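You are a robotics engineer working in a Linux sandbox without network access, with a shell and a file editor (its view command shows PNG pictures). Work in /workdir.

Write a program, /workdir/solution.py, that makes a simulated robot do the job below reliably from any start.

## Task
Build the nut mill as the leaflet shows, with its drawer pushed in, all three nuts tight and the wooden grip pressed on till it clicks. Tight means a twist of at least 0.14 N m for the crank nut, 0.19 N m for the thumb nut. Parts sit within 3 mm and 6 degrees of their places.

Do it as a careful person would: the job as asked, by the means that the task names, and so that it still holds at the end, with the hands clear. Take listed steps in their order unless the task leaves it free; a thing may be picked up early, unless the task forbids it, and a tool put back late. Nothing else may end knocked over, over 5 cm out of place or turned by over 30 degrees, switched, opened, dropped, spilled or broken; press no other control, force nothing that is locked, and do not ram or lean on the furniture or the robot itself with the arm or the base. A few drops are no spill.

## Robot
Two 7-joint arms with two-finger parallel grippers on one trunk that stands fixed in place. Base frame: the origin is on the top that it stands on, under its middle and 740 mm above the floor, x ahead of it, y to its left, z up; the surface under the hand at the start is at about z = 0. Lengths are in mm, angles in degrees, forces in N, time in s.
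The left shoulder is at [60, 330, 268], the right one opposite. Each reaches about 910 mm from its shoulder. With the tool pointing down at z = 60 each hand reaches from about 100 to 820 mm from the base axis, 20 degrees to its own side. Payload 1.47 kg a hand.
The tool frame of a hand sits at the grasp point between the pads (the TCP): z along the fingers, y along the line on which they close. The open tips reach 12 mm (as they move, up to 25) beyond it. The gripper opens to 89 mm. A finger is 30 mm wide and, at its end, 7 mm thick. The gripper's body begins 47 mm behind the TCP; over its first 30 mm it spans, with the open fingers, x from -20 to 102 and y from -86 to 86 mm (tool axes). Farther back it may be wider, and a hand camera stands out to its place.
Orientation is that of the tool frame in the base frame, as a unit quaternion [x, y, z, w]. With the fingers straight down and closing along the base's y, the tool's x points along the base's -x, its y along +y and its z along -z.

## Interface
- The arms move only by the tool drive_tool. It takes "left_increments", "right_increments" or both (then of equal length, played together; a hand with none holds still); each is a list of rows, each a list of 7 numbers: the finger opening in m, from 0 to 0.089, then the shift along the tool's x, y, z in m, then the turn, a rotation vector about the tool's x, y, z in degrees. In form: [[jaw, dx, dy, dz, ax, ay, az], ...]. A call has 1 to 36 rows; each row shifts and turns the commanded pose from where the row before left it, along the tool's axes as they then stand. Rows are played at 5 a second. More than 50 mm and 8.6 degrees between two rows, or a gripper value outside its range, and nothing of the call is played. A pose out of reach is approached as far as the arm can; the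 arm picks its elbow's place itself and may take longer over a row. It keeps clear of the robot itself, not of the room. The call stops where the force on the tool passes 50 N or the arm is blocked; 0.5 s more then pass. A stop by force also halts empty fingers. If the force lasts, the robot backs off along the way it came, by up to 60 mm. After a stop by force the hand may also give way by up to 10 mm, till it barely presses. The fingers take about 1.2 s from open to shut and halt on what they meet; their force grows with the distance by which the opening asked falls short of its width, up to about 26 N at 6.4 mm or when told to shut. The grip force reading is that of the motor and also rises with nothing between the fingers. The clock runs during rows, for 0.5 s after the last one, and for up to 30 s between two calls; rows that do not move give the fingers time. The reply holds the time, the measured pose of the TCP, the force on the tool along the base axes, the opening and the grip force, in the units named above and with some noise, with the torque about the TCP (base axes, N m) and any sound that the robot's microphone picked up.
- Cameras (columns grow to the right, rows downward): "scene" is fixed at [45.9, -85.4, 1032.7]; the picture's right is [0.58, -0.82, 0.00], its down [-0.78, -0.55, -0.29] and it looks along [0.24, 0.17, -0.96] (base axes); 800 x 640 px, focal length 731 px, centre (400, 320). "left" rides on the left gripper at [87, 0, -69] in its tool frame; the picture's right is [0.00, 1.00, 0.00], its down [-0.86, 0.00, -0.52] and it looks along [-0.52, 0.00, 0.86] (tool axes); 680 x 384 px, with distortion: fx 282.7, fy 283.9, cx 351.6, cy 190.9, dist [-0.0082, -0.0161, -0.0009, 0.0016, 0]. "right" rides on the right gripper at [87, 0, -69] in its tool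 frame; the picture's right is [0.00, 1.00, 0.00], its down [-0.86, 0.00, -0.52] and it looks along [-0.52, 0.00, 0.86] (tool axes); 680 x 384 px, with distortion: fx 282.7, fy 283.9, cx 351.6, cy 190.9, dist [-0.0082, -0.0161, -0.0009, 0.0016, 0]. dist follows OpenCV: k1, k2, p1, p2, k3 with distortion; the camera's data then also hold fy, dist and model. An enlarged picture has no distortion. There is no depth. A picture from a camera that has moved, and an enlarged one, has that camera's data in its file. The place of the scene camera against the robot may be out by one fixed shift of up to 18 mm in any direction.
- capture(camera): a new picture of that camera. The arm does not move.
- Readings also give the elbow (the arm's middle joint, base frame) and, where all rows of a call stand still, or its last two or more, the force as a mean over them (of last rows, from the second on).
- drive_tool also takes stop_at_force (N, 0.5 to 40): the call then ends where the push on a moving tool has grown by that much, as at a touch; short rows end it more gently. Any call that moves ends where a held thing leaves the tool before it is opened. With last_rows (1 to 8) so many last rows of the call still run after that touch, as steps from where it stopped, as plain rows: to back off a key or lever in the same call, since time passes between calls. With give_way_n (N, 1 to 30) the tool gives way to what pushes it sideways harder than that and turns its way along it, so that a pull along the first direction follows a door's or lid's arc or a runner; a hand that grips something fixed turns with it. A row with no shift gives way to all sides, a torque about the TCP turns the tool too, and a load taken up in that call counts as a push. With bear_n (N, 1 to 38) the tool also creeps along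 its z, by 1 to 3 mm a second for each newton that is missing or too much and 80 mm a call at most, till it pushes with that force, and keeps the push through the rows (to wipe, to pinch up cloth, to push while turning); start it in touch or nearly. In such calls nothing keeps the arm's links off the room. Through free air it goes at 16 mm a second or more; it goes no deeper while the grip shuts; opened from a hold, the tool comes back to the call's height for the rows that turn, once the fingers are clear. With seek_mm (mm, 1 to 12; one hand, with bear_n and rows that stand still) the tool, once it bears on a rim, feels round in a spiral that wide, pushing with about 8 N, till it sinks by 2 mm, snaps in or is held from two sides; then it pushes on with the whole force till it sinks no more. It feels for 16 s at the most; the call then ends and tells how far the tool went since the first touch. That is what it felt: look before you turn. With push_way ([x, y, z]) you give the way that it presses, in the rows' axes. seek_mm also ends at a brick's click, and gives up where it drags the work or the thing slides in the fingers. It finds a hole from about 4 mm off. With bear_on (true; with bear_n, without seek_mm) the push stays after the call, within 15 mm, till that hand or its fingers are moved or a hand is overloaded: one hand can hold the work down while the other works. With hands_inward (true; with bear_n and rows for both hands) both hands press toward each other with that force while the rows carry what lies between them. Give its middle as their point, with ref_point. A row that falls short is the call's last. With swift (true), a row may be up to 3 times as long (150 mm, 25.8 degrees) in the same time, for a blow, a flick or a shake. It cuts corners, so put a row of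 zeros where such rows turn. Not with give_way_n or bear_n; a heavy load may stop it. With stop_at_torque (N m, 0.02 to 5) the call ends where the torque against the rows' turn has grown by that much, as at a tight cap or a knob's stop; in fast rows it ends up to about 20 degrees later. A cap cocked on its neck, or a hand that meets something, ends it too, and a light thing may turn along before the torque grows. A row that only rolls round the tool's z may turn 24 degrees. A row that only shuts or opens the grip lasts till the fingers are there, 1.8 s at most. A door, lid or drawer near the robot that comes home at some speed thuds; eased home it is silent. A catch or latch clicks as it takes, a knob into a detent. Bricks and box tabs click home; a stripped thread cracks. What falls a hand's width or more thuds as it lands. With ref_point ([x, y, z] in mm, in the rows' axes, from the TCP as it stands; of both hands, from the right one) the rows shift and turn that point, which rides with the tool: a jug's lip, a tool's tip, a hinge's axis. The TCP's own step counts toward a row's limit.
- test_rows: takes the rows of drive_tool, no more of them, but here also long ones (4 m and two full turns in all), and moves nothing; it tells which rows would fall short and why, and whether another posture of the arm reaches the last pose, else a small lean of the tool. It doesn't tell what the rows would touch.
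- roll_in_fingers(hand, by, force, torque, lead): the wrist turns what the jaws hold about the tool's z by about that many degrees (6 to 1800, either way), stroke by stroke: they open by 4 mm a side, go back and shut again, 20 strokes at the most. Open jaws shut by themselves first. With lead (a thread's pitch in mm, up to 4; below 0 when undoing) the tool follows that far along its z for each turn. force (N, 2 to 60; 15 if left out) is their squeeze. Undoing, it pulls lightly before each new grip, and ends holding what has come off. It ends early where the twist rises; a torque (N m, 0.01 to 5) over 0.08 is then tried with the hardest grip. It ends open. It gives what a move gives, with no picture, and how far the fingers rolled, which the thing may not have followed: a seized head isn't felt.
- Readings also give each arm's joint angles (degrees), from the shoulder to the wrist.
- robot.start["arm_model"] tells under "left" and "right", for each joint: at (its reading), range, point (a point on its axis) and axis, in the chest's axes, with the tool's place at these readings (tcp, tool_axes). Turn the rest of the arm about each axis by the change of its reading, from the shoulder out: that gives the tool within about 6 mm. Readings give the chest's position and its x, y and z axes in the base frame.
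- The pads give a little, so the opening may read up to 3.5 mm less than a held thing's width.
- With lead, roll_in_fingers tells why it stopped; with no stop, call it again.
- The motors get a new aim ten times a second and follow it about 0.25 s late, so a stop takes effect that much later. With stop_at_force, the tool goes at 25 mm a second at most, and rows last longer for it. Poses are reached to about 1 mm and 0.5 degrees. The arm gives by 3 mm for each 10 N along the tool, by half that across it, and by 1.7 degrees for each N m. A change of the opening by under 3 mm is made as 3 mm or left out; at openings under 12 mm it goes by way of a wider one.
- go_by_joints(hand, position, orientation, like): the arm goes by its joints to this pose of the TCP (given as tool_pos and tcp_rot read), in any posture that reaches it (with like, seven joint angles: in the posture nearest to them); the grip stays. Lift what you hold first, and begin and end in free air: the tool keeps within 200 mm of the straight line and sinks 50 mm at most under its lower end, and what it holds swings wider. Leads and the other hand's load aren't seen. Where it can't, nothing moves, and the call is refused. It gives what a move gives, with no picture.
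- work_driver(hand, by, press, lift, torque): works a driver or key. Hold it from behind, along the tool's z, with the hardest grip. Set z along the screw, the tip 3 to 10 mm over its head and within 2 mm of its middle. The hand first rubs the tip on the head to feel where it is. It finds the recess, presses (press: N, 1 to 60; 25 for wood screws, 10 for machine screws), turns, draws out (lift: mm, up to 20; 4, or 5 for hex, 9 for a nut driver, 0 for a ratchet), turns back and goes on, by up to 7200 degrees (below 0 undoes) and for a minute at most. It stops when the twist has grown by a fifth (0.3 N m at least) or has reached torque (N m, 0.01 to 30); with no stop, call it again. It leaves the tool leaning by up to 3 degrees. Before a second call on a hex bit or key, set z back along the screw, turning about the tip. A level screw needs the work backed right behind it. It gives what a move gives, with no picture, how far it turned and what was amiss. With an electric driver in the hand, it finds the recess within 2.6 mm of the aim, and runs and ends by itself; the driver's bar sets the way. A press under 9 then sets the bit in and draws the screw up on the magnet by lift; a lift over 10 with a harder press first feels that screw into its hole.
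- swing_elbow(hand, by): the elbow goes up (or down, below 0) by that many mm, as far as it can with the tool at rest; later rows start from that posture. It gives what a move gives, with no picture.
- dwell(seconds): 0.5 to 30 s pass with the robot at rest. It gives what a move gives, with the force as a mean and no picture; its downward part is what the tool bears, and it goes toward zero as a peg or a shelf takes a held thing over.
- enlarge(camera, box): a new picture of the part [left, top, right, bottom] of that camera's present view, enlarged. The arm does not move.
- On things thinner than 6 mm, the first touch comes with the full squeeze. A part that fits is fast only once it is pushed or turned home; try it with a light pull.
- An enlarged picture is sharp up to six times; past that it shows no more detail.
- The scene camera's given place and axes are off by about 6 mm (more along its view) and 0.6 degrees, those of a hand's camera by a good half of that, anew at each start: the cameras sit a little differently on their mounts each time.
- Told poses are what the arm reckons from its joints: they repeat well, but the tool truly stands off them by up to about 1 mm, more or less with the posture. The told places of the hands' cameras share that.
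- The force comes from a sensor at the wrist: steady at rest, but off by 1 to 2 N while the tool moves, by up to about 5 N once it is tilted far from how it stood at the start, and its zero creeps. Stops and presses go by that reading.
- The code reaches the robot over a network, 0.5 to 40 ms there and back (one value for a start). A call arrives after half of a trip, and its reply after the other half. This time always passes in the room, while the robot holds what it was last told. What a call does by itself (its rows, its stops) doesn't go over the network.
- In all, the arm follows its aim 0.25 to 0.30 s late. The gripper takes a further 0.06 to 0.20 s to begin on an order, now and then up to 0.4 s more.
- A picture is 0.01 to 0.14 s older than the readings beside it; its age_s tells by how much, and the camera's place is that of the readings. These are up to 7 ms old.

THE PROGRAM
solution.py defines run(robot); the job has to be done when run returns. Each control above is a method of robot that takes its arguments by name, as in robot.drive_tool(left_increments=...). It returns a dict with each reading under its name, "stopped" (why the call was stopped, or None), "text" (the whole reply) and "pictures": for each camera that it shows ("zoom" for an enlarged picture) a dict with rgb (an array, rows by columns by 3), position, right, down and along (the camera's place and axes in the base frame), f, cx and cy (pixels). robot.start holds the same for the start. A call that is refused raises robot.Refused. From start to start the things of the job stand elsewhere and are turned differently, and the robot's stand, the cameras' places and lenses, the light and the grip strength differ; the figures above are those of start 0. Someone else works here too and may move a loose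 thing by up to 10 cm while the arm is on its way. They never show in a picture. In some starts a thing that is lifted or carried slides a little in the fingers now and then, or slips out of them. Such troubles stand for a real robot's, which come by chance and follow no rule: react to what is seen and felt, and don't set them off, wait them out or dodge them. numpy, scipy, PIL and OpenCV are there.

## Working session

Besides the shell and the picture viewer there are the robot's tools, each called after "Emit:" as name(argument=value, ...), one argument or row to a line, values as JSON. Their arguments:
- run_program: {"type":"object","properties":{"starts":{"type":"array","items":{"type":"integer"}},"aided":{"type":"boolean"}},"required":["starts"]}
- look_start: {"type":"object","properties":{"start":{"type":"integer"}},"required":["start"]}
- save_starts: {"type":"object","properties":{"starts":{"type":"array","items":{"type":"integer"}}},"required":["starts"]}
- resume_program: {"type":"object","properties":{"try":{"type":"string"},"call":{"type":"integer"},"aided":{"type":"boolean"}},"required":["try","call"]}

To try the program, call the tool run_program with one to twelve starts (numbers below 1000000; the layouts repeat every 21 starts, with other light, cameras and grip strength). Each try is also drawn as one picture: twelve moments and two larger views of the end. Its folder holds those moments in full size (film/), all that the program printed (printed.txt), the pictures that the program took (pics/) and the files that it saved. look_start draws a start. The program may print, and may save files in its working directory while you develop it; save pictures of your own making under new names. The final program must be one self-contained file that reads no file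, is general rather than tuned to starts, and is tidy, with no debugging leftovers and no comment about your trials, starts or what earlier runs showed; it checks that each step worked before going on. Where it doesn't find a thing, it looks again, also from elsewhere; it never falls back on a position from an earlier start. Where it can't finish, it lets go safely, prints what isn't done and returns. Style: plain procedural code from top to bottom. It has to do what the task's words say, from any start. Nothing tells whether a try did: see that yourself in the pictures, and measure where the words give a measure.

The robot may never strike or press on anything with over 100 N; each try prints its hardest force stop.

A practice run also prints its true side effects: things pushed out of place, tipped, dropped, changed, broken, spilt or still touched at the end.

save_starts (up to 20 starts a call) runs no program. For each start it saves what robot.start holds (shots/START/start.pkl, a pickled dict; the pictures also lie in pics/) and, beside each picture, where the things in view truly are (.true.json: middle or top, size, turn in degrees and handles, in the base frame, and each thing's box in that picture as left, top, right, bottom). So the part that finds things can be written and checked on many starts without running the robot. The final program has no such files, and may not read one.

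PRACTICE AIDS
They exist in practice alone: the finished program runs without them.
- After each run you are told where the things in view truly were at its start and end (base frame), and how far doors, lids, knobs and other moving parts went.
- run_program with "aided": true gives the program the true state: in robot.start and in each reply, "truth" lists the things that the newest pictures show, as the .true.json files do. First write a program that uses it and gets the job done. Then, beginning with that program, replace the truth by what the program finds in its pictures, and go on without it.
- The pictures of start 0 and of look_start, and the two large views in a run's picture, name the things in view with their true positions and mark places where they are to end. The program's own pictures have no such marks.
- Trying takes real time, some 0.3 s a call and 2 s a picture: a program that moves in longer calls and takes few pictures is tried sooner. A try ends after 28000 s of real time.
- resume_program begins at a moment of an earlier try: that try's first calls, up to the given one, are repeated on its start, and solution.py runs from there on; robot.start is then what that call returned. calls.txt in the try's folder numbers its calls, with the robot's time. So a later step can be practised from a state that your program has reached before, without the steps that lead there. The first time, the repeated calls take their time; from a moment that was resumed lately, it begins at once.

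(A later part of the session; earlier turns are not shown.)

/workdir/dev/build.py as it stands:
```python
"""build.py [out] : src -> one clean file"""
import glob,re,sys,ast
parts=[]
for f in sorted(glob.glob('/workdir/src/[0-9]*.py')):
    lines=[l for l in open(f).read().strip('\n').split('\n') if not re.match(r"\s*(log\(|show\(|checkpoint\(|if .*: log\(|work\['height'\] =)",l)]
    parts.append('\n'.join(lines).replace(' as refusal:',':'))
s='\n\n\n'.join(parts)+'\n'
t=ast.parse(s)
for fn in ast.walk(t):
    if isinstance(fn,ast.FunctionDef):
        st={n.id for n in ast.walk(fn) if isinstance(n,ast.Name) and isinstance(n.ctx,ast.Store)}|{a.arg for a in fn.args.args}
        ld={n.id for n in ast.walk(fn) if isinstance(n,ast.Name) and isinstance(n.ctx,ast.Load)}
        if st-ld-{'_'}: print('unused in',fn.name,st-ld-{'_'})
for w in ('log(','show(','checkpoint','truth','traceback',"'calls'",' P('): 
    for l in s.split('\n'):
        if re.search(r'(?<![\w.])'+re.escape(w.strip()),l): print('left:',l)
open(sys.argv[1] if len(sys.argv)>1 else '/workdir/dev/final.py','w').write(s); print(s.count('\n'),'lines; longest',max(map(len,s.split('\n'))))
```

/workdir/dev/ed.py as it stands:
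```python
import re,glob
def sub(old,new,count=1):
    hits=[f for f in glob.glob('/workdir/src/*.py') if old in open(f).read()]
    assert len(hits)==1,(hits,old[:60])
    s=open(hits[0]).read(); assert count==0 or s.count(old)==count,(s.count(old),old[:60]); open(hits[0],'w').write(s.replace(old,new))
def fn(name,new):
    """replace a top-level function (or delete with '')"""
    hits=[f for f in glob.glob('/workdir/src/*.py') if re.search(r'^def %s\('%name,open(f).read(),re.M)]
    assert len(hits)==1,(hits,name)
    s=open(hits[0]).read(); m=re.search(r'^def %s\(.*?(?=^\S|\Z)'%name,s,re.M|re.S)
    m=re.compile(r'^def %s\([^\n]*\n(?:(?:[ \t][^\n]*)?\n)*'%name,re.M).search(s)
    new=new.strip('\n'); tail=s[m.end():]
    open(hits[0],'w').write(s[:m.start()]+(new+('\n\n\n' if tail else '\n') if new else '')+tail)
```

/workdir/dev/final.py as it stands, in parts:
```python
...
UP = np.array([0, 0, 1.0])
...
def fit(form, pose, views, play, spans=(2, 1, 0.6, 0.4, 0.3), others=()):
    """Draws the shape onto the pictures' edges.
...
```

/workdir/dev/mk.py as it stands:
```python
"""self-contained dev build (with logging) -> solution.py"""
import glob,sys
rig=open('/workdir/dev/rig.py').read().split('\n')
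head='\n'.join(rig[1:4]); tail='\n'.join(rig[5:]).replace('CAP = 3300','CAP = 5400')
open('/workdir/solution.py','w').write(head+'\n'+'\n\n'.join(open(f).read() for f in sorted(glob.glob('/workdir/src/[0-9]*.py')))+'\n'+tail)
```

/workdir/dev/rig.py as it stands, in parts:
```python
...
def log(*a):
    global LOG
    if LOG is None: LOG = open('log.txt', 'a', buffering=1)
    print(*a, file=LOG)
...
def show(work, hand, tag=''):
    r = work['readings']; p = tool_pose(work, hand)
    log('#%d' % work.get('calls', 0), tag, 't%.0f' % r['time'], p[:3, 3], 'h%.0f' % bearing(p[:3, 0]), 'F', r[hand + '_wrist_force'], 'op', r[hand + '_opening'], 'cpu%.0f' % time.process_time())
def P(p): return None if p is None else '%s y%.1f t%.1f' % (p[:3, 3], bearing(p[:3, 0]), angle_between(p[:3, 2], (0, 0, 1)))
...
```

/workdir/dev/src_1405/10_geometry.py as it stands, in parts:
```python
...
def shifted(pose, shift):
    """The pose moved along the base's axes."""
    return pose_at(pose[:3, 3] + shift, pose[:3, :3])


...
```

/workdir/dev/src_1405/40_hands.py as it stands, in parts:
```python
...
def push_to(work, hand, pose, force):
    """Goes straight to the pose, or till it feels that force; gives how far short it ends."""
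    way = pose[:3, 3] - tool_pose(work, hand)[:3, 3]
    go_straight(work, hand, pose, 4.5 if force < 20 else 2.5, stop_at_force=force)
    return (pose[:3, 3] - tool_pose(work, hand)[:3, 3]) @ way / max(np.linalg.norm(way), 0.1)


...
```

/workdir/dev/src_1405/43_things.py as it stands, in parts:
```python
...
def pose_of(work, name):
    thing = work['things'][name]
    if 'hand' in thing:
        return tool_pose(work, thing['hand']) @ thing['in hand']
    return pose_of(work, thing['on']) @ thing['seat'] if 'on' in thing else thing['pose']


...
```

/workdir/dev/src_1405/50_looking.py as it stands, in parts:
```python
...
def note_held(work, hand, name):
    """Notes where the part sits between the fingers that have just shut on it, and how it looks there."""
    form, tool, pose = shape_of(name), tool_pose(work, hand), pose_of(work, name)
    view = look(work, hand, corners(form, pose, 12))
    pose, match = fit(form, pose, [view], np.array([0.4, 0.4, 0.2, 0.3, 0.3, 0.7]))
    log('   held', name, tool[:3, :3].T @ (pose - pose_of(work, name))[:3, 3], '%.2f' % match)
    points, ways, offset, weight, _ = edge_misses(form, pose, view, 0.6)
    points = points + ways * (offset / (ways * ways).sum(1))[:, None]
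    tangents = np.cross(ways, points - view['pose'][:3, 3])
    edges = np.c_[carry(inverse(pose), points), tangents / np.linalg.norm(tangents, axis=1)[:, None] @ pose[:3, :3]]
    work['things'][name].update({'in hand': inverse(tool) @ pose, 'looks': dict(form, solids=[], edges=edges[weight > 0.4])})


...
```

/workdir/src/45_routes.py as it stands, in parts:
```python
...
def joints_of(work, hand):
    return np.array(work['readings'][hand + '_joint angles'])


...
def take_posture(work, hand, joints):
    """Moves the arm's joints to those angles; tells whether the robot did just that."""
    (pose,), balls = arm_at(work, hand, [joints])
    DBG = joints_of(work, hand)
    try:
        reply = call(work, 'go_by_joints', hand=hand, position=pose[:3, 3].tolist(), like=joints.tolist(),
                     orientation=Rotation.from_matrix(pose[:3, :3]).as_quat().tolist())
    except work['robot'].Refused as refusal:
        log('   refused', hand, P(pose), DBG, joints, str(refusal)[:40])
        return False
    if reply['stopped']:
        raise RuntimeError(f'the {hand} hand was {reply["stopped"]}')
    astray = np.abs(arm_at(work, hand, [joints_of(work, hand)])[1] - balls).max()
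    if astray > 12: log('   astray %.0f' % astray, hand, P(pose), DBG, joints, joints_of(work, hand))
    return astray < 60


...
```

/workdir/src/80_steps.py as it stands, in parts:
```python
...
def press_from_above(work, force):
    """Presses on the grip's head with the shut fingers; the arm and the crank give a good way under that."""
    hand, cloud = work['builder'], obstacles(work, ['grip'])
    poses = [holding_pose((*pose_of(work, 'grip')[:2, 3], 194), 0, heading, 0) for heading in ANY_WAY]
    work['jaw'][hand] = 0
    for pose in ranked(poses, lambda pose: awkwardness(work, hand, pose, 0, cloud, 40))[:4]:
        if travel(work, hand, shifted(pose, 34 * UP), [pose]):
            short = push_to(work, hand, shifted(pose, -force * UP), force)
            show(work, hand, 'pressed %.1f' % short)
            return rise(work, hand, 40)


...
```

```bash
cd /workdir; cat src/70_siting.py
```

```text
# ---------------------------------------------------------------------------------------------
# Giving the mill room: it is dragged by its posts till every step can be done on it
# ---------------------------------------------------------------------------------------------

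PLINTH = block(-80, 80, -65, 65, 0, 6)
RUNWAY = block(-47, 47, -178, -65, 0, 6)
DRAWER_WAY = (flat_pose(0, -114, 12.5), flat_pose(0, -59, 12.5))
TRAIL = 120
# How the fingers go round the crank's pin, and over and under its grip: height, pitch, rolls, how far
# the grasp point stays before the pin, how far the hand may point aside from its arm, and opening.
FORKS = {'pin': (189.5, 80, (0,), 6, 55, 26), 'grip': (181.5, 90, (-90, 90), 13, 100, 66)}


def drag_outcome(side, vector):
    """How the mill moves, in its own axes, when a post is dragged: it trails like a cart."""
    post, back, poses = np.array([side * POST_X, 0.0, 0]), np.array([-side, 0.0, 0]), []
    for _ in range(10):
        trailing, post = post + TRAIL * back, post + vector / 10
        back = (trailing - post) / np.linalg.norm(trailing - post)
        poses.append(flat_pose(*(post + POST_X * back)[:2], 0, bearing(-side * back)))
    return poses[4::5]


DRAGS = [(side, vector, drag_outcome(side, vector)) for side in (-1, 1) for angle in (0, 45, -45, 100, -100)
         for vector in [spin((0, 0, angle)) @ (side * 45, 0, 0)]]


def border_of(area):
    return frame(area['low'][0], area['high'][0], area['low'][1], area['high'][1], 0)[::4, :3]


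def pushing_poses(y):
    """Tool poses, in the mill's axes, with the edge of the shut fingers toward the drawer's knob."""
    return [holding_pose((0, y, 21), 0, heading, 0) for heading in (90, 270)]


def forking_hand(work, part):
    """The helper holds the pin while the builder turns the nut; the builder squeezes the grip."""
    return work['builder'] if part == 'grip' else other_hand(work['builder'])


def forks(work, part, crank, cloud):
    """The poses, each after its cost, in which the fingers stand on both sides of that part of the crank."""
    hand, pin, (z, pitch, rolls, back, leeway, opening) = forking_hand(work, part), carry(crank, (CRANK_THROW, 0, 0)), FORKS[part]
    shoulder, options = work['shoulder'][hand], []
    for aside, roll in product((0, -15, 15, -30, 30), rolls):
        heading = yaw_of(crank) + 180 + aside
        if abs(wrap(heading - bearing(pin - shoulder))) < leeway:
            pose = pose_at((*pin[:2], z), tool_axes(heading, pitch)) @ flat_pose(0, 0, -back, roll)
            folded = max(240 - np.linalg.norm((carry(pose, (0, 0, -300)) - shoulder)[:2]), 0)
            cost = max(awkwardness(work, hand, pose @ pose_at((0, 0, out)), opening, cloud) for out in (0, -50))
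            options.append((cost + folded / 40 + abs(aside) / 40, pose))
    return ranked(options, lambda option: option[0])


def fork_cost(work, part, crank, cloud):
    return min((cost for cost, _ in forks(work, part, crank, cloud)), default=np.inf)


def drawer_hold_suits(work, mill, hold, cloud):
    return all(fits(work, work['builder'], mill @ pose @ hold, gape_for('drawer', hold), cloud, 50) for pose in DRAWER_WAY)


def hands_can_work(work, mill, cloud):
    """Whether the hands have the room and the reach for the drawer and the nuts with the mill at that pose."""
    hand = work['builder']
    nuts = [[mill @ holding_pose((x, 0, 138), 26, heading, 0) for heading in range(0, 360, 45)] for x in (-POST_X, POST_X)]
    return (any(drawer_hold_suits(work, mill, hold, cloud) for hold in upright_holds('drawer', 0))
            and any(fits(work, hand, mill @ pose, 0, cloud, 50) for pose in pushing_poses(-140))
            and all(hand_room(work, pose, 35, cloud) > 4 for poses in nuts for pose in poses)
            and all(any(awkwardness(work, hand, pose, 35, cloud) < 4 for pose in poses) for poses in nuts)
            and any(fork_cost(work, 'pin', mill @ turned((0, 0, yaw)), cloud) < 5 for yaw in range(0, 360, 30)))


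def plan_drags(work):
    """The fewest drags that give the mill room, as a list of indices into DRAGS."""
    loose = loose_parts(work)
    cloud = obstacles(work, ['body', *loose])
    low, middle, high = (gap_map(work, cloud[cloud[:, 2] >= z]) for z in (0, 125, 210))
    centres = np.array([middle_of(shape_of(name), pose_of(work, name)) for name in loose])
    sizes = np.array([np.linalg.norm((shape_of(name)['high'] - shape_of(name)['low'])[:2]) / 2.4 for name in loose])
    posts = np.array([(-POST_X, 0, 0), (POST_X, 0, 0)])

    def spots(mills, points):
        return np.einsum('nij,kj->nki', mills[:, :3, :3], points) + mills[:, None, :3, 3]

    def gap(grid, mills, points):
        return grid[cell_of(work, spots(mills, points))].min(1)

    def reach(mills, hand, points):
        return np.linalg.norm((spots(mills, points) - work['shoulder'][hand])[..., :2], axis=-1)

    def swept(mills, area):
        local = np.einsum('nji,nkj->nki', mills[:, :2, :2], centres[:, :2] - mills[:, None, :2, 3])
        beyond = np.maximum(area['low'][:2] - local, local - area['high'][:2])
        return np.linalg.norm(beyond.clip(0), axis=-1) < sizes + 15

    def roomy(mills, spare):
        near = reach(mills, work['builder'], posts)
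        return ((gap(low, mills, border_of(RUNWAY)) > 4 + spare) & (gap(high, mills, posts) > 116 + spare)
                & (near.min(1) > 255 + spare) & (near.max(1) < 610 - spare)
                & (reach(mills, other_hand(work['builder']), posts).mean(1) < 940 - spare))

    mills, plans, cleared = pose_of(work, 'body')[None], [[]], np.zeros((1, len(loose)), bool)
    best, least, seen = None, np.inf, set()
    while len(mills) and len(plans[0]) < min(least, 12):
        costs = len(plans[0]) + 1.5 * (cleared | swept(mills, RUNWAY)).sum(1) * bool(plans[0])
        costs[~roomy(mills, 14 if plans[0] else 0)] = np.inf
        for i in np.argsort(costs)[:12]:
            if costs[i] < least and hands_can_work(work, mills[i], cloud):
                best, least = plans[i], costs[i]
        onward, room = [], np.minimum(gap(low, mills, border_of(PLINTH)) - 1, 16)
        for number, (side, _, (half, whole)) in enumerate(DRAGS):
            post, ends = posts[[(side + 1) // 2]], mills @ whole
            able = (gap(low, mills @ half, border_of(PLINTH)) >= room) & (gap(low, ends, border_of(PLINTH)) >= room)
            for at in (mills, ends):
                able &= (gap(middle, at, post) > 55) & (np.abs(reach(at, work['builder'], post)[:, 0] - 440) < 240)
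            more = cleared | swept(mills @ half, PLINTH) | swept(ends, PLINTH)
            onward += [(more[i].sum(), ends[i], plans[i] + [number], more[i]) for i in np.flatnonzero(able)]
        fresh = []
        for _, mill, plan, more in sorted(onward, key=lambda option: option[0]):
            key = (round(mill[0, 3] / 18), round(mill[1, 3] / 18), round(yaw_of(mill) / 12))
            if key not in seen:
                seen.add(key)
                fresh.append((mill, plan, more))
        mills, plans, cleared = np.array([f[0] for f in fresh]), [f[1] for f in fresh], np.array([f[2] for f in fresh])
    if best is None:
        raise RuntimeError('there is no place to work on the mill')
    return best


def drag(work, side, vector):
    hand, mill = work['builder'], pose_of(work, 'body')
    cloud, others, way = obstacles(work), obstacles(work, ['body']), mill[:3, :3] @ vector
    holds = [holding_pose((side * POST_X, 0, 80), 8, bearing(vector) + heading, 0) for heading in ANY_WAY]

    def cost(hold):
        return (awkwardness(work, hand, mill @ hold, 22, cloud, 80) + awkwardness(work, hand, shifted(mill @ hold, way), 22, others, 80)
                + 3 * abs(hold[:3, 0] @ vector) / np.linalg.norm(vector))

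    work['jaw'][hand] = 22
    for hold in ranked(holds, cost)[:5]:
        if travel(work, hand, shifted(mill @ hold, 85 * UP), [mill @ hold, shifted(mill @ hold, way)]):
            break
    else:
        raise RuntimeError('the post cannot be reached')
    expect(work, hand, 'body', 6, 5)
    mill = pose_of(work, 'body')
    settle(work, hand, shifted(mill @ hold, 70 * UP), 0.5)
    if push_to(work, hand, mill @ hold, 6) > 3:
        raise RuntimeError('something is in the way of the fingers at the post')
    set_jaw(work, hand, 0)
    short = push_to(work, hand, shifted(mill @ hold, way), 32)
    show(work, hand, 'dragged %.1f' % short)
    set_jaw(work, hand, 22)
    rise(work, hand, 100)
    note_pose(work, 'body', mill @ drag_outcome(side, vector * (1 - short / np.linalg.norm(vector)))[-1], 5)
    expect(work, hand, 'body', 18, 15)


def in_the_way(work, area, margin):
    """The loose parts within the margin of some points of the table."""
    gaps = gap_map(work, area)
    return [name for name in loose_parts(work)
            if gaps[cell_of(work, carry(pose_of(work, name), surface(shape_of(name))))].min() < margin]


def site_mill(work):
    """Drags the mill to where it has room, and clears the drawer's way into it."""
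    for _ in range(40):
        plan, mills = plan_drags(work), [pose_of(work, 'body')]
        for number in plan:
            mills += [mills[-1] @ pose for pose in DRAGS[number][2]]
        area = np.vstack([carry(mill, surface(shape([PLINTH]))) for mill in mills[1:]] + [carry(mills[-1], surface(shape([RUNWAY])))])
        work['kept free'] = np.c_[area, np.zeros(len(area))]
        blockers = [name for name in in_the_way(work, area, 14 if plan else 6) if plan or name != 'drawer']
        log('   plan', plan, 'to', P(mills[-1]), 'blockers', blockers)
        if blockers:
            move_aside(work, blockers[0])
        elif plan:
            park(work, other_hand(work['builder']))
            drag(work, *DRAGS[plan[0]][:2])
        else:
            return
    raise RuntimeError('the mill does not get to where it has room')
```

```bash
cd /workdir; cp -r src dev/src_1530; python - <<'E'
import sys
sys.path.insert(0,'/workdir/dev')
from ed import *
sub("    DBG = joints_of(work, hand)\n","")
sub("log('   refused', hand, P(pose), DBG, joints, str(refusal)[:40])","log('   refused', hand, P(pose), joints_of(work, hand), joints, str(refusal)[:40])")
sub("log('   astray %.0f' % astray, hand, P(pose), DBG, joints, joints_of(work, hand))","log('   astray %.0f' % astray, hand, P(pose), joints, joints_of(work, hand))")
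sub("""    pose, match = fit(form, pose, [view], np.array([0.4, 0.4, 0.2, 0.3, 0.3, 0.7]))
    log('   held', name, tool[:3, :3].T @ (pose - pose_of(work, name))[:3, 3], '%.2f' % match)""","""    pose = fit(form, pose, [view], np.array([0.4, 0.4, 0.2, 0.3, 0.3, 0.7]))[0]
    log('   held', name, tool[:3, :3].T @ (pose - pose_of(work, name))[:3, 3])""")
sub("""            short = push_to(work, hand, shifted(pose, -force * UP), force)
            show(work, hand, 'pressed %.1f' % short)""","""            push_to(work, hand, shifted(pose, -force * UP), force)
            show(work, hand, 'pressed')""")
E
python dev/lint.py; python dev/build.py; python dev/mk.py; wc -l solution.py
```

```text
unused [] dups set() lines 2833
2817 lines; longest 149
2928 solution.py
```

Emit:
run_program(
  starts=[147,148,149,150,156,158,161,162,163,164,166],
)

```text
start 147: the program ran to its end; ended at 1696 s after 948 calls; force stops 0; side effects: none; picture: runs/054_start147/film.png
truly, at the start (base frame, mm): mill body middle [384.0, 38.0, 73.0], turned 4.0 degrees; meal drawer middle [465.0, 241.0, 19.0], turned -169.0 degrees; cone shaft middle [509.0, -151.0, 73.0], turned -93.0 degrees; brass hopper middle [354.0, 307.0, 26.0], turned -76.0 degrees; bridge bar middle [464.0, -149.0, 23.0], turned -93.0 degrees; nylon bush middle [268.0, -291.0, 5.0], turned 171.0 degrees; knurled collar middle [505.0, 3.0, 8.0], turned -168.0 degrees; crank arm middle [166.0, -150.0, 16.0], turned 95.0 degrees; long spacer middle [266.0, 409.0, 30.0], turned 86.0 degrees; long spacer middle [425.0, 140.0, 30.0], turned 161.0 degrees; wooden grip middle [170.0, -308.0, 12.0], turned -109.0 degrees; crank nut middle [255.0, 68.0, 9.0], turned -21.0 degrees; thumb nut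 middle [357.0, -156.0, 9.0], turned -173.0 degrees; thumb nut middle [299.0, 187.0, 9.0], turned 154.0 degrees; parts board middle [467.0, -149.0, 9.0], turned -93.0 degrees; kulfi mould middle [321.0, -374.0, 43.0], turned 90.0 degrees
truly, at the end (base frame, mm): mill body middle [352.0, 51.0, 73.0], turned -11.0 degrees; meal drawer middle [348.0, 32.0, 29.0], turned -11.0 degrees; burr ring middle [353.0, 51.0, 76.0], turned -73.0 degrees; cone shaft middle [353.0, 50.0, 119.0], turned -54.0 degrees; brass hopper middle [353.0, 51.0, 96.0], turned -176.0 degrees; bridge bar middle [352.0, 51.0, 129.0], turned -11.0 degrees; nylon bush middle [353.0, 50.0, 139.0], turned 97.0 degrees; knurled collar middle [353.0, 50.0, 151.0], turned -48.0 degrees; crank arm middle [375.0, 18.0, 174.0], turned -55.0 degrees; long spacer middle [409.0, 40.0, 94.0], turned 46.0 degrees; long spacer middle [295.0, 62.0, 94.0], turned -133.0 degrees; wooden grip middle [397.0, -14.0, 186.0], turned -8.0 degrees; crank nut middle [353.0, 49.0, 179.0], turned -44.0 degrees; thumb nut middle [409.0, 40.0, 143.0], turned -133.0 degrees; thumb nut middle [295.0, 62.0, 143.0], turned 92.0 degrees; kulfi mould middle [321.0, -530.0, 43.0], turned 90.0 degrees
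At 229 s: the ring is not where it was.
The nut mill is built.

start 148: the program ran to its end; ended at 2034 s after 1314 calls; force stops 0; side effects: none; picture: runs/054_start148/film.png
truly, at the start (base frame, mm): mill body middle [400.0, 69.0, 73.0], turned -90.0 degrees; meal drawer middle [139.0, 16.0, 19.0], turned -121.0 degrees; burr ring middle [383.0, 413.0, 12.0], turned 6.0 degrees; cone shaft middle [416.0, -132.0, 73.0], turned -94.0 degrees; brass hopper middle [459.0, 239.0, 26.0], turned -153.0 degrees; bridge bar middle [371.0, -130.0, 23.0], turned -94.0 degrees; nylon bush middle [279.0, 97.0, 5.0], turned 134.0 degrees; knurled collar middle [296.0, 44.0, 8.0], turned -115.0 degrees; crank arm middle [569.0, -222.0, 19.0], turned 24.0 degrees; long spacer middle [475.0, -86.0, 30.0], turned -174.0 degrees; long spacer middle [478.0, 357.0, 30.0], turned -60.0 degrees; wooden grip middle [187.0, -75.0, 12.0], turned 176.0 degrees; crank nut middle [415.0, -257.0, 9.0], turned 102.0 degrees; thumb nut middle [514.0, 64.0, 9.0], turned -132.0 degrees; leaflet middle [647.0, 60.0, 135.0], turned -90.0 degrees; parts board middle [374.0, -130.0, 9.0], turned -94.0 degrees
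truly, at the end (base frame, mm): mill body middle [399.0, 69.0, 73.0], turned -90.0 degrees; meal drawer middle [380.0, 70.0, 29.0], turned -90.0 degrees; burr ring middle [400.0, 69.0, 76.0], turned -68.0 degrees; cone shaft middle [399.0, 68.0, 119.0], turned -146.0 degrees; brass hopper middle [401.0, 68.0, 96.0], turned 162.0 degrees; bridge bar middle [400.0, 68.0, 129.0], turned -89.0 degrees; nylon bush middle [399.0, 67.0, 139.0], turned 72.0 degrees; knurled collar middle [399.0, 67.0, 151.0], turned -160.0 degrees; crank arm middle [371.0, 41.0, 174.0], turned -137.0 degrees; long spacer middle [399.0, 127.0, 94.0], turned -57.0 degrees; long spacer middle [400.0, 11.0, 94.0], turned 22.0 degrees; wooden grip middle [342.0, 14.0, 187.0], turned -118.0 degrees; crank nut middle [398.0, 66.0, 179.0], turned -166.0 degrees; thumb nut middle [399.0, 127.0, 143.0], turned -144.0 degrees; thumb nut middle [400.0, 11.0, 143.0], turned -156.0 degrees; kulfi mould middle [321.0, -530.0, 43.0], turned 90.0 degrees
At 181 s: the thumb nut 2 is not where it was.
At 585 s: the bar has slipped out of the left hand.
The nut mill is built.

start 149: the program ran to its end; ended at 2150 s after 1328 calls; force stops 0; side effects: none; picture: runs/054_start149/film.png
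truly, at the start (base frame, mm): mill body middle [390.0, 449.0, 73.0], turned -78.0 degrees; meal drawer middle [242.0, 536.0, 19.0], turned -179.0 degrees; burr ring middle [194.0, 783.0, 12.0], turned -106.0 degrees; cone shaft middle [486.0, 212.0, 73.0], turned -91.0 degrees; brass hopper middle [346.0, 685.0, 26.0], turned 55.0 degrees; bridge bar middle [441.0, 213.0, 23.0], turned -91.0 degrees; nylon bush middle [378.0, 576.0, 5.0], turned -120.0 degrees; knurled collar middle [103.0, 258.0, 8.0], turned 175.0 degrees; crank arm middle [305.0, 233.0, 16.0], turned 101.0 degrees; long spacer middle [459.0, 595.0, 30.0], turned 102.0 degrees; long spacer middle [396.0, 844.0, 30.0], turned 60.0 degrees; wooden grip middle [259.0, 385.0, 12.0], turned -41.0 degrees; crank nut middle [192.0, 398.0, 9.0], turned -15.0 degrees; thumb nut middle [512.0, 350.0, 9.0], turned -72.0 degrees; thumb nut middle [289.0, 138.0, 9.0], turned 50.0 degrees; kulfi mould middle [321.0, 26.0, 43.0], turned 90.0 degrees
truly, at the end (base frame, mm): mill body middle [390.0, 449.0, 73.0], turned -78.0 degrees; meal drawer middle [371.0, 444.0, 29.0], turned -78.0 degrees; burr ring middle [390.0, 449.0, 76.0], turned -48.0 degrees; cone shaft middle [389.0, 448.0, 119.0], turned -133.0 degrees; brass hopper middle [391.0, 450.0, 96.0], turned 82.0 degrees; bridge bar middle [390.0, 449.0, 129.0], turned 102.0 degrees; nylon bush middle [390.0, 448.0, 139.0], turned -137.0 degrees; knurled collar middle [390.0, 448.0, 151.0], turned 0.0 degrees; crank arm middle [367.0, 416.0, 175.0], turned -126.0 degrees; long spacer middle [377.0, 506.0, 94.0], turned 174.0 degrees; long spacer middle [402.0, 392.0, 94.0], turned 73.0 degrees; wooden grip middle [345.0, 384.0, 187.0], turned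 100.0 degrees; crank nut middle [389.0, 446.0, 179.0], turned 108.0 degrees; thumb nut middle [377.0, 506.0, 143.0], turned -112.0 degrees; thumb nut middle [402.0, 392.0, 143.0], turned -19.0 degrees; bamboo stick middle [428.0, -505.0, 74.0], turned 90.0 degrees
At 246 s: the ring has slipped out of the left hand.
At 1590 s: the collar has slipped out of the left hand.
The nut mill is built.

start 150: the program ran to its end; ended at 2075 s after 1238 calls; force stops 0; side effects: none; picture: runs/054_start150/film.png
truly, at the start (base frame, mm): mill body middle [557.0, 408.0, 73.0], turned -6.0 degrees; meal drawer middle [333.0, 84.0, 19.0], turned 48.0 degrees; burr ring middle [320.0, 245.0, 12.0], turned -83.0 degrees; cone shaft middle [479.0, -146.0, 73.0], turned -97.0 degrees; brass hopper middle [294.0, 378.0, 26.0], turned -115.0 degrees; bridge bar middle [435.0, -141.0, 23.0], turned -97.0 degrees; nylon bush middle [230.0, -32.0, 5.0], turned 20.0 degrees; knurled collar middle [265.0, -242.0, 8.0], turned 103.0 degrees; crank arm middle [205.0, -11.0, 16.0], turned 65.0 degrees; long spacer middle [451.0, 228.0, 30.0], turned 77.0 degrees; long spacer middle [401.0, 219.0, 30.0], turned 128.0 degrees; wooden grip middle [237.0, -128.0, 12.0], turned 144.0 degrees; crank nut middle [215.0, -185.0, 9.0], turned -98.0 degrees; thumb nut middle [431.0, 43.0, 9.0], turned -10.0 degrees; thumb nut middle [315.0, -79.0, 9.0], turned -117.0 degrees; leaflet middle [647.0, 60.0, 135.0], turned -90.0 degrees
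truly, at the end (base frame, mm): mill body middle [483.0, 376.0, 73.0], turned -5.0 degrees; meal drawer middle [482.0, 357.0, 29.0], turned -5.0 degrees; burr ring middle [483.0, 376.0, 76.0], turned -59.0 degrees; cone shaft middle [483.0, 375.0, 119.0], turned 28.0 degrees; brass hopper middle [484.0, 375.0, 96.0], turned 165.0 degrees; bridge bar middle [482.0, 376.0, 129.0], turned 175.0 degrees; nylon bush middle [483.0, 375.0, 139.0], turned 45.0 degrees; knurled collar middle [483.0, 375.0, 151.0], turned 168.0 degrees; crank arm middle [506.0, 344.0, 174.0], turned -53.0 degrees; long spacer middle [426.0, 382.0, 94.0], turned 11.0 degrees; long spacer middle [541.0, 371.0, 94.0], turned 139.0 degrees; wooden grip middle [530.0, 313.0, 187.0], turned -11.0 degrees; crank nut middle [484.0, 374.0, 179.0], turned 179.0 degrees; thumb nut middle [541.0, 371.0, 143.0], turned 97.0 degrees; thumb nut middle [426.0, 382.0, 143.0], turned -81.0 degrees; kulfi mould middle [321.0, -530.0, 43.0], turned 90.0 degrees
At 227 s: the drawer is not where it was.
At 340 s: the drawer has slipped out of the left hand.
At 1890 s: the crank is not where it was.
The nut mill is built.

start 156: the program ran to its end; ended at 1691 s after 974 calls; force stops 0; side effects: none; picture: runs/054_start156/film.png
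truly, at the start (base frame, mm): mill body middle [445.0, 173.0, 73.0], turned -84.0 degrees; meal drawer middle [289.0, 378.0, 19.0], turned 163.0 degrees; cone shaft middle [448.0, -31.0, 73.0], turned -84.0 degrees; brass hopper middle [497.0, 426.0, 26.0], turned -54.0 degrees; bridge bar middle [403.0, -36.0, 23.0], turned -84.0 degrees; nylon bush middle [177.0, 189.0, 5.0], turned -70.0 degrees; knurled collar middle [265.0, 81.0, 8.0], turned 174.0 degrees; crank arm middle [208.0, 52.0, 28.0], turned 29.0 degrees; long spacer middle [334.0, 120.0, 30.0], turned -77.0 degrees; long spacer middle [402.0, 304.0, 30.0], turned 147.0 degrees; wooden grip middle [153.0, -48.0, 12.0], turned -118.0 degrees; crank nut middle [298.0, -92.0, 9.0], turned -69.0 degrees; thumb nut middle [175.0, 35.0, 9.0], turned 56.0 degrees; thumb nut middle [339.0, 238.0, 9.0], turned 11.0 degrees; leaflet middle [643.0, 126.0, 135.0], turned -88.0 degrees; parts board middle [406.0, -35.0, 9.0], turned -84.0 degrees
truly, at the end (base frame, mm): mill body middle [445.0, 173.0, 73.0], turned -84.0 degrees; meal drawer middle [425.0, 172.0, 29.0], turned -84.0 degrees; burr ring middle [445.0, 173.0, 76.0], turned -89.0 degrees; cone shaft middle [445.0, 173.0, 119.0], turned -49.0 degrees; brass hopper middle [445.0, 172.0, 96.0], turned -123.0 degrees; bridge bar middle [445.0, 173.0, 129.0], turned -84.0 degrees; nylon bush middle [445.0, 172.0, 139.0], turned -64.0 degrees; knurled collar middle [445.0, 172.0, 151.0], turned -149.0 degrees; crank arm middle [420.0, 143.0, 175.0], turned -130.0 degrees; long spacer middle [452.0, 115.0, 94.0], turned -151.0 degrees; long spacer middle [438.0, 231.0, 94.0], turned -78.0 degrees; wooden grip middle [395.0, 113.0, 187.0], turned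 140.0 degrees; crank nut middle [444.0, 172.0, 179.0], turned -12.0 degrees; thumb nut middle [451.0, 116.0, 143.0], turned 162.0 degrees; thumb nut middle [439.0, 231.0, 143.0], turned -154.0 degrees; kulfi mould middle [321.0, -430.0, 43.0], turned 90.0 degrees
At 856 s: the thumb nut 2 is not to be seen.
The nut mill is built.

start 158: the program ran to its end; ended at 2091 s after 1359 calls; force stops 0; side effects: none; picture: runs/054_start158/film.png
truly, at the start (base frame, mm): mill body middle [400.0, 72.0, 73.0], turned -109.0 degrees; meal drawer middle [287.0, -100.0, 19.0], turned -86.0 degrees; burr ring middle [95.0, 227.0, 12.0], turned -2.0 degrees; cone shaft middle [481.0, -166.0, 73.0], turned -84.0 degrees; brass hopper middle [490.0, 270.0, 26.0], turned 4.0 degrees; bridge bar middle [436.0, -171.0, 23.0], turned -84.0 degrees; nylon bush middle [283.0, 182.0, 5.0], turned -1.0 degrees; knurled collar middle [104.0, -255.0, 8.0], turned -91.0 degrees; crank arm middle [169.0, -257.0, 16.0], turned -106.0 degrees; long spacer middle [416.0, 225.0, 30.0], turned 175.0 degrees; long spacer middle [421.0, 389.0, 30.0], turned -123.0 degrees; wooden grip middle [286.0, -214.0, 12.0], turned 130.0 degrees; crank nut middle [148.0, -151.0, 9.0], turned 162.0 degrees; thumb nut middle [212.0, 258.0, 9.0], turned -155.0 degrees; thumb nut middle [564.0, -199.0, 9.0], turned -168.0 degrees; leaflet middle [647.0, 60.0, 135.0], turned -90.0 degrees
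truly, at the end (base frame, mm): mill body middle [399.0, 72.0, 73.0], turned -110.0 degrees; meal drawer middle [379.0, 78.0, 29.0], turned -110.0 degrees; cone shaft middle [400.0, 72.0, 119.0], turned -52.0 degrees; brass hopper middle [400.0, 71.0, 96.0], turned -61.0 degrees; bridge bar middle [400.0, 72.0, 129.0], turned 70.0 degrees; nylon bush middle [399.0, 72.0, 139.0], turned -106.0 degrees; knurled collar middle [104.0, -255.0, 8.0], turned -91.0 degrees; crank arm middle [169.0, -257.0, 16.0], turned -106.0 degrees; long spacer middle [419.0, 127.0, 94.0], turned 78.0 degrees; long spacer middle [379.0, 17.0, 94.0], turned 109.0 degrees; wooden grip middle [286.0, -214.0, 12.0], turned 130.0 degrees; crank nut middle [148.0, -151.0, 9.0], turned 162.0 degrees; thumb nut middle [419.0, 127.0, 143.0], turned -147.0 degrees; thumb nut middle [379.0, 18.0, 143.0], turned -169.0 degrees; kulfi mould middle [243.0, -374.0, 43.0], turned 90.0 degrees; kulfi mould middle [243.0, -452.0, 43.0], turned 90.0 degrees
At 832 s: the thumb nut 2 has slipped out of the left hand.
At 1682 s: something is in the way of the fingers at the collar.
At 1960 s: something is in the way of the fingers at the collar.
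At 1983 s: there is no way back for the left hand.
At 2005 s: there is no way back for the left hand.
At 2026 s: there is no way back for the left hand.
At 2048 s: there is no way back for the left hand.
At 2070 s: there is no way back for the left hand.
At 2091 s: there is no way back for the left hand.
Not done: fitting the collar, fitting the crank, fitting the crank nut, fitting the grip, pressing the grip on, turning the crank to its place

start 161: the program ran to its end; ended at 2000 s after 1301 calls; force stops 0; side effects: none; picture: runs/054_start161/film.png
truly, at the start (base frame, mm): mill body middle [275.0, 472.0, 73.0], turned -172.0 degrees; meal drawer middle [174.0, 698.0, 19.0], turned 88.0 degrees; burr ring middle [219.0, 836.0, 12.0], turned -99.0 degrees; cone shaft middle [440.0, 285.0, 73.0], turned -90.0 degrees; brass hopper middle [374.0, 683.0, 26.0], turned 92.0 degrees; bridge bar middle [395.0, 285.0, 23.0], turned -90.0 degrees; nylon bush middle [282.0, 660.0, 5.0], turned 22.0 degrees; knurled collar middle [259.0, 278.0, 8.0], turned 159.0 degrees; crank arm middle [330.0, 123.0, 18.0], turned 82.0 degrees; long spacer middle [375.0, 765.0, 30.0], turned -74.0 degrees; long spacer middle [287.0, 577.0, 30.0], turned -6.0 degrees; wooden grip middle [75.0, 431.0, 12.0], turned 98.0 degrees; crank nut middle [170.0, 161.0, 9.0], turned -20.0 degrees; thumb nut middle [124.0, 483.0, 9.0], turned 136.0 degrees; thumb nut middle [283.0, 193.0, 9.0], turned 178.0 degrees; six-hole deck middle [414.0, 52.0, 11.0], turned -91.0 degrees
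truly, at the end (base frame, mm): mill body middle [345.0, 468.0, 73.0], turned 172.0 degrees; meal drawer middle [349.0, 487.0, 29.0], turned 172.0 degrees; burr ring middle [346.0, 468.0, 76.0], turned -109.0 degrees; cone shaft middle [346.0, 469.0, 119.0], turned 128.0 degrees; brass hopper middle [347.0, 467.0, 96.0], turned -4.0 degrees; bridge bar middle [346.0, 469.0, 129.0], turned 172.0 degrees; nylon bush middle [345.0, 469.0, 139.0], turned -46.0 degrees; knurled collar middle [346.0, 469.0, 151.0], turned -118.0 degrees; crank arm middle [321.0, 500.0, 174.0], turned 130.0 degrees; long spacer middle [288.0, 475.0, 94.0], turned -145.0 degrees; long spacer middle [403.0, 460.0, 94.0], turned -106.0 degrees; wooden grip middle [297.0, 530.0, 186.0], turned -138.0 degrees; crank nut middle [345.0, 470.0, 179.0], turned 94.0 degrees; thumb nut middle [403.0, 460.0, 143.0], turned 167.0 degrees; thumb nut middle [288.0, 476.0, 143.0], turned 147.0 degrees; bamboo stick middle [378.0, -455.0, 74.0], turned 90.0 degrees
At 112 s: the hopper is not where it was.
At 1113 s: the thumb nut 2 is not seen on its thread.
At 1416 s: the crank cannot be held.
The nut mill is built.

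start 162: the program ran to its end; ended at 1542 s after 859 calls; force stops 1, the hardest at 50 N; side effects: none; picture: runs/054_start162/film.png
truly, at the start (base frame, mm): mill body middle [328.0, 439.0, 73.0], turned -75.0 degrees; meal drawer middle [254.0, 662.0, 19.0], turned 2.0 degrees; burr ring middle [478.0, 581.0, 12.0], turned 134.0 degrees; cone shaft middle [490.0, 235.0, 73.0], turned -90.0 degrees; brass hopper middle [380.0, 772.0, 26.0], turned 21.0 degrees; bridge bar middle [445.0, 235.0, 23.0], turned -90.0 degrees; nylon bush middle [345.0, 196.0, 5.0], turned -2.0 degrees; knurled collar middle [459.0, 394.0, 8.0], turned -91.0 degrees; crank arm middle [178.0, 422.0, 16.0], turned -151.0 degrees; long spacer middle [485.0, 648.0, 30.0], turned 37.0 degrees; long spacer middle [476.0, 488.0, 30.0], turned 63.0 degrees; wooden grip middle [90.0, 251.0, 12.0], turned 66.0 degrees; crank nut middle [162.0, 123.0, 9.0], turned 168.0 degrees; thumb nut middle [378.0, 660.0, 9.0], turned -112.0 degrees; thumb nut middle [612.0, 152.0, 9.0], turned 136.0 degrees; kulfi mould middle [321.0, 26.0, 43.0], turned 90.0 degrees
truly, at the end (base frame, mm): mill body middle [333.0, 476.0, 73.0], turned -94.0 degrees; meal drawer middle [313.0, 479.0, 29.0], turned -94.0 degrees; burr ring middle [333.0, 476.0, 76.0], turned 115.0 degrees; cone shaft middle [332.0, 476.0, 119.0], turned -57.0 degrees; brass hopper middle [334.0, 476.0, 96.0], turned 46.0 degrees; bridge bar middle [333.0, 477.0, 129.0], turned 85.0 degrees; nylon bush middle [333.0, 475.0, 139.0], turned 112.0 degrees; knurled collar middle [332.0, 475.0, 151.0], turned -97.0 degrees; crank arm middle [303.0, 451.0, 175.0], turned -140.0 degrees; long spacer middle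 [337.0, 534.0, 94.0], turned 85.0 degrees; long spacer middle [328.0, 418.0, 94.0], turned 103.0 degrees; wooden grip middle [273.0, 426.0, 187.0], turned -65.0 degrees; crank nut middle [332.0, 475.0, 179.0], turned -10.0 degrees; thumb nut middle [328.0, 419.0, 143.0], turned -164.0 degrees; thumb nut middle [337.0, 534.0, 143.0], turned -84.0 degrees; bamboo stick middle [428.0, -505.0, 74.0], turned 90.0 degrees
The nut mill is built.

start 163: the program ran to its end; ended at 2397 s after 1632 calls; force stops 0; side effects: none; picture: runs/054_start163/film.png
truly, at the start (base frame, mm): mill body middle [412.0, 319.0, 73.0], turned 113.0 degrees; meal drawer middle [187.0, 397.0, 19.0], turned 91.0 degrees; burr ring middle [281.0, 156.0, 12.0], turned -38.0 degrees; cone shaft middle [478.0, 44.0, 73.0], turned -97.0 degrees; brass hopper middle [588.0, 586.0, 26.0], turned 101.0 degrees; bridge bar middle [433.0, 49.0, 23.0], turned -97.0 degrees; nylon bush middle [129.0, 195.0, 5.0], turned -154.0 degrees; knurled collar middle [599.0, -17.0, 8.0], turned -87.0 degrees; crank arm middle [481.0, -61.0, 16.0], turned 177.0 degrees; long spacer middle [474.0, 497.0, 30.0], turned 144.0 degrees; long spacer middle [459.0, 563.0, 30.0], turned -17.0 degrees; wooden grip middle [218.0, -61.0, 12.0], turned 119.0 degrees; crank nut middle [246.0, 229.0, 9.0], turned -65.0 degrees; thumb nut middle [109.0, 250.0, 9.0], turned -46.0 degrees; thumb nut middle [189.0, 303.0, 9.0], turned 152.0 degrees; leaflet middle [647.0, -480.0, 135.0], turned -90.0 degrees
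truly, at the end (base frame, mm): mill body middle [385.0, 340.0, 73.0], turned 127.0 degrees; meal drawer middle [401.0, 352.0, 29.0], turned 127.0 degrees; burr ring middle [385.0, 340.0, 76.0], turned 0.0 degrees; cone shaft middle [385.0, 340.0, 119.0], turned 161.0 degrees; brass hopper middle [386.0, 340.0, 96.0], turned 17.0 degrees; bridge bar middle [385.0, 339.0, 129.0], turned -53.0 degrees; nylon bush middle [385.0, 340.0, 139.0], turned -157.0 degrees; knurled collar middle [386.0, 340.0, 151.0], turned 65.0 degrees; crank arm middle [392.0, 378.0, 175.0], turned 79.0 degrees; long spacer middle [350.0, 387.0, 94.0], turned 78.0 degrees; long spacer middle [420.0, 293.0, 94.0], turned -91.0 degrees; wooden grip middle [400.0, 417.0, 187.0], turned -75.0 degrees; crank nut middle [386.0, 341.0, 179.0], turned 100.0 degrees; thumb nut middle [420.0, 294.0, 143.0], turned 117.0 degrees; thumb nut middle [350.0, 386.0, 143.0], turned -177.0 degrees; kulfi stand base middle [378.0, -480.0, 44.0], turned -90.0 degrees
At 212 s: the drawer has slipped out of the left hand.
At 2175 s: the crank does not stay where it is turned to.
At 2289 s: the crank does not stay where it is turned to.
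The nut mill is built.

start 164: the program ran to its end; ended at 1940 s after 1122 calls; force stops 0; side effects: none; picture: runs/054_start164/film.png
truly, at the start (base frame, mm): mill body middle [325.0, 81.0, 73.0], turned -38.0 degrees; meal drawer middle [494.0, 40.0, 19.0], turned 168.0 degrees; burr ring middle [174.0, 118.0, 12.0], turned 103.0 degrees; cone shaft middle [498.0, -185.0, 73.0], turned -92.0 degrees; brass hopper middle [618.0, 326.0, 26.0], turned -118.0 degrees; bridge bar middle [453.0, -183.0, 23.0], turned -92.0 degrees; nylon bush middle [201.0, -233.0, 5.0], turned -62.0 degrees; knurled collar middle [144.0, -149.0, 8.0], turned -88.0 degrees; crank arm middle [181.0, -27.0, 28.0], turned 84.0 degrees; long spacer middle [394.0, 346.0, 30.0], turned 158.0 degrees; long spacer middle [435.0, 246.0, 30.0], turned -110.0 degrees; wooden grip middle [271.0, -47.0, 12.0], turned 125.0 degrees; thumb nut middle [311.0, -128.0, 9.0], turned 81.0 degrees; thumb nut middle [155.0, -100.0, 9.0], turned -144.0 degrees; parts board middle [456.0, -183.0, 9.0], turned -92.0 degrees; kulfi mould middle [321.0, -374.0, 43.0], turned 90.0 degrees
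truly, at the end (base frame, mm): mill body middle [324.0, 81.0, 73.0], turned -37.0 degrees; meal drawer middle [312.0, 66.0, 29.0], turned -37.0 degrees; burr ring middle [324.0, 80.0, 76.0], turned 125.0 degrees; cone shaft middle [324.0, 80.0, 119.0], turned -6.0 degrees; brass hopper middle [325.0, 79.0, 96.0], turned -125.0 degrees; bridge bar middle [324.0, 81.0, 129.0], turned 143.0 degrees; nylon bush middle [324.0, 80.0, 139.0], turned 3.0 degrees; knurled collar middle [323.0, 79.0, 151.0], turned -6.0 degrees; crank arm middle [329.0, 42.0, 175.0], turned -82.0 degrees; long spacer middle [370.0, 46.0, 94.0], turned 109.0 degrees; long spacer middle [277.0, 116.0, 94.0], turned -134.0 degrees; wooden grip middle [334.0, 3.0, 189.0], turned 13.0 degrees; crank nut middle [324.0, 79.0, 179.0], turned -15.0 degrees; thumb nut middle [370.0, 46.0, 143.0], turned 157.0 degrees; thumb nut middle [278.0, 116.0, 143.0], turned -19.0 degrees; kulfi mould middle [321.0, -530.0, 43.0], turned 90.0 degrees
At 1236 s: the bush is not where it was.
The nut mill is built.

start 166: the program ran to its end; ended at 1657 s after 923 calls; force stops 0; side effects: none; picture: runs/054_start166/film.png
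truly, at the start (base frame, mm): mill body middle [396.0, 230.0, 73.0], turned 88.0 degrees; burr ring middle [277.0, 75.0, 12.0], turned -131.0 degrees; cone shaft middle [482.0, -35.0, 73.0], turned -84.0 degrees; brass hopper middle [240.0, 473.0, 26.0], turned 162.0 degrees; bridge bar middle [438.0, -40.0, 23.0], turned -84.0 degrees; nylon bush middle [249.0, 144.0, 5.0], turned -143.0 degrees; knurled collar middle [505.0, 114.0, 8.0], turned -174.0 degrees; crank arm middle [363.0, -56.0, 16.0], turned 94.0 degrees; long spacer middle [548.0, 485.0, 30.0], turned 103.0 degrees; long spacer middle [364.0, 90.0, 30.0], turned 119.0 degrees; wooden grip middle [251.0, -202.0, 12.0], turned 98.0 degrees; crank nut middle [277.0, -40.0, 9.0], turned 45.0 degrees; thumb nut middle [195.0, -36.0, 9.0], turned -81.0 degrees; thumb nut middle [273.0, 242.0, 9.0], turned -29.0 degrees; parts board middle [441.0, -39.0, 9.0], turned -84.0 degrees; leaflet middle [645.0, 146.0, 135.0], turned -93.0 degrees
truly, at the end (base frame, mm): mill body middle [380.0, 261.0, 73.0], turned 102.0 degrees; meal drawer middle [399.0, 265.0, 29.0], turned 102.0 degrees; burr ring middle [380.0, 261.0, 76.0], turned -118.0 degrees; cone shaft middle [381.0, 262.0, 119.0], turned 136.0 degrees; brass hopper middle [381.0, 261.0, 96.0], turned -7.0 degrees; bridge bar middle [380.0, 261.0, 129.0], turned -78.0 degrees; nylon bush middle [381.0, 262.0, 139.0], turned 179.0 degrees; knurled collar middle [381.0, 262.0, 151.0], turned -17.0 degrees; crank arm middle [403.0, 294.0, 175.0], turned 55.0 degrees; long spacer middle [368.0, 319.0, 94.0], turned 9.0 degrees; long spacer middle [391.0, 205.0, 94.0], turned 83.0 degrees; wooden grip middle [426.0, 326.0, 187.0], turned -16.0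 degrees; crank nut middle [382.0, 263.0, 179.0], turned 17.0 degrees; thumb nut middle [392.0, 205.0, 143.0], turned -121.0 degrees; thumb nut middle [368.0, 318.0, 143.0], turned 24.0 degrees; kulfi mould middle [321.0, -430.0, 43.0], turned 90.0 degrees
The nut mill is built.
```

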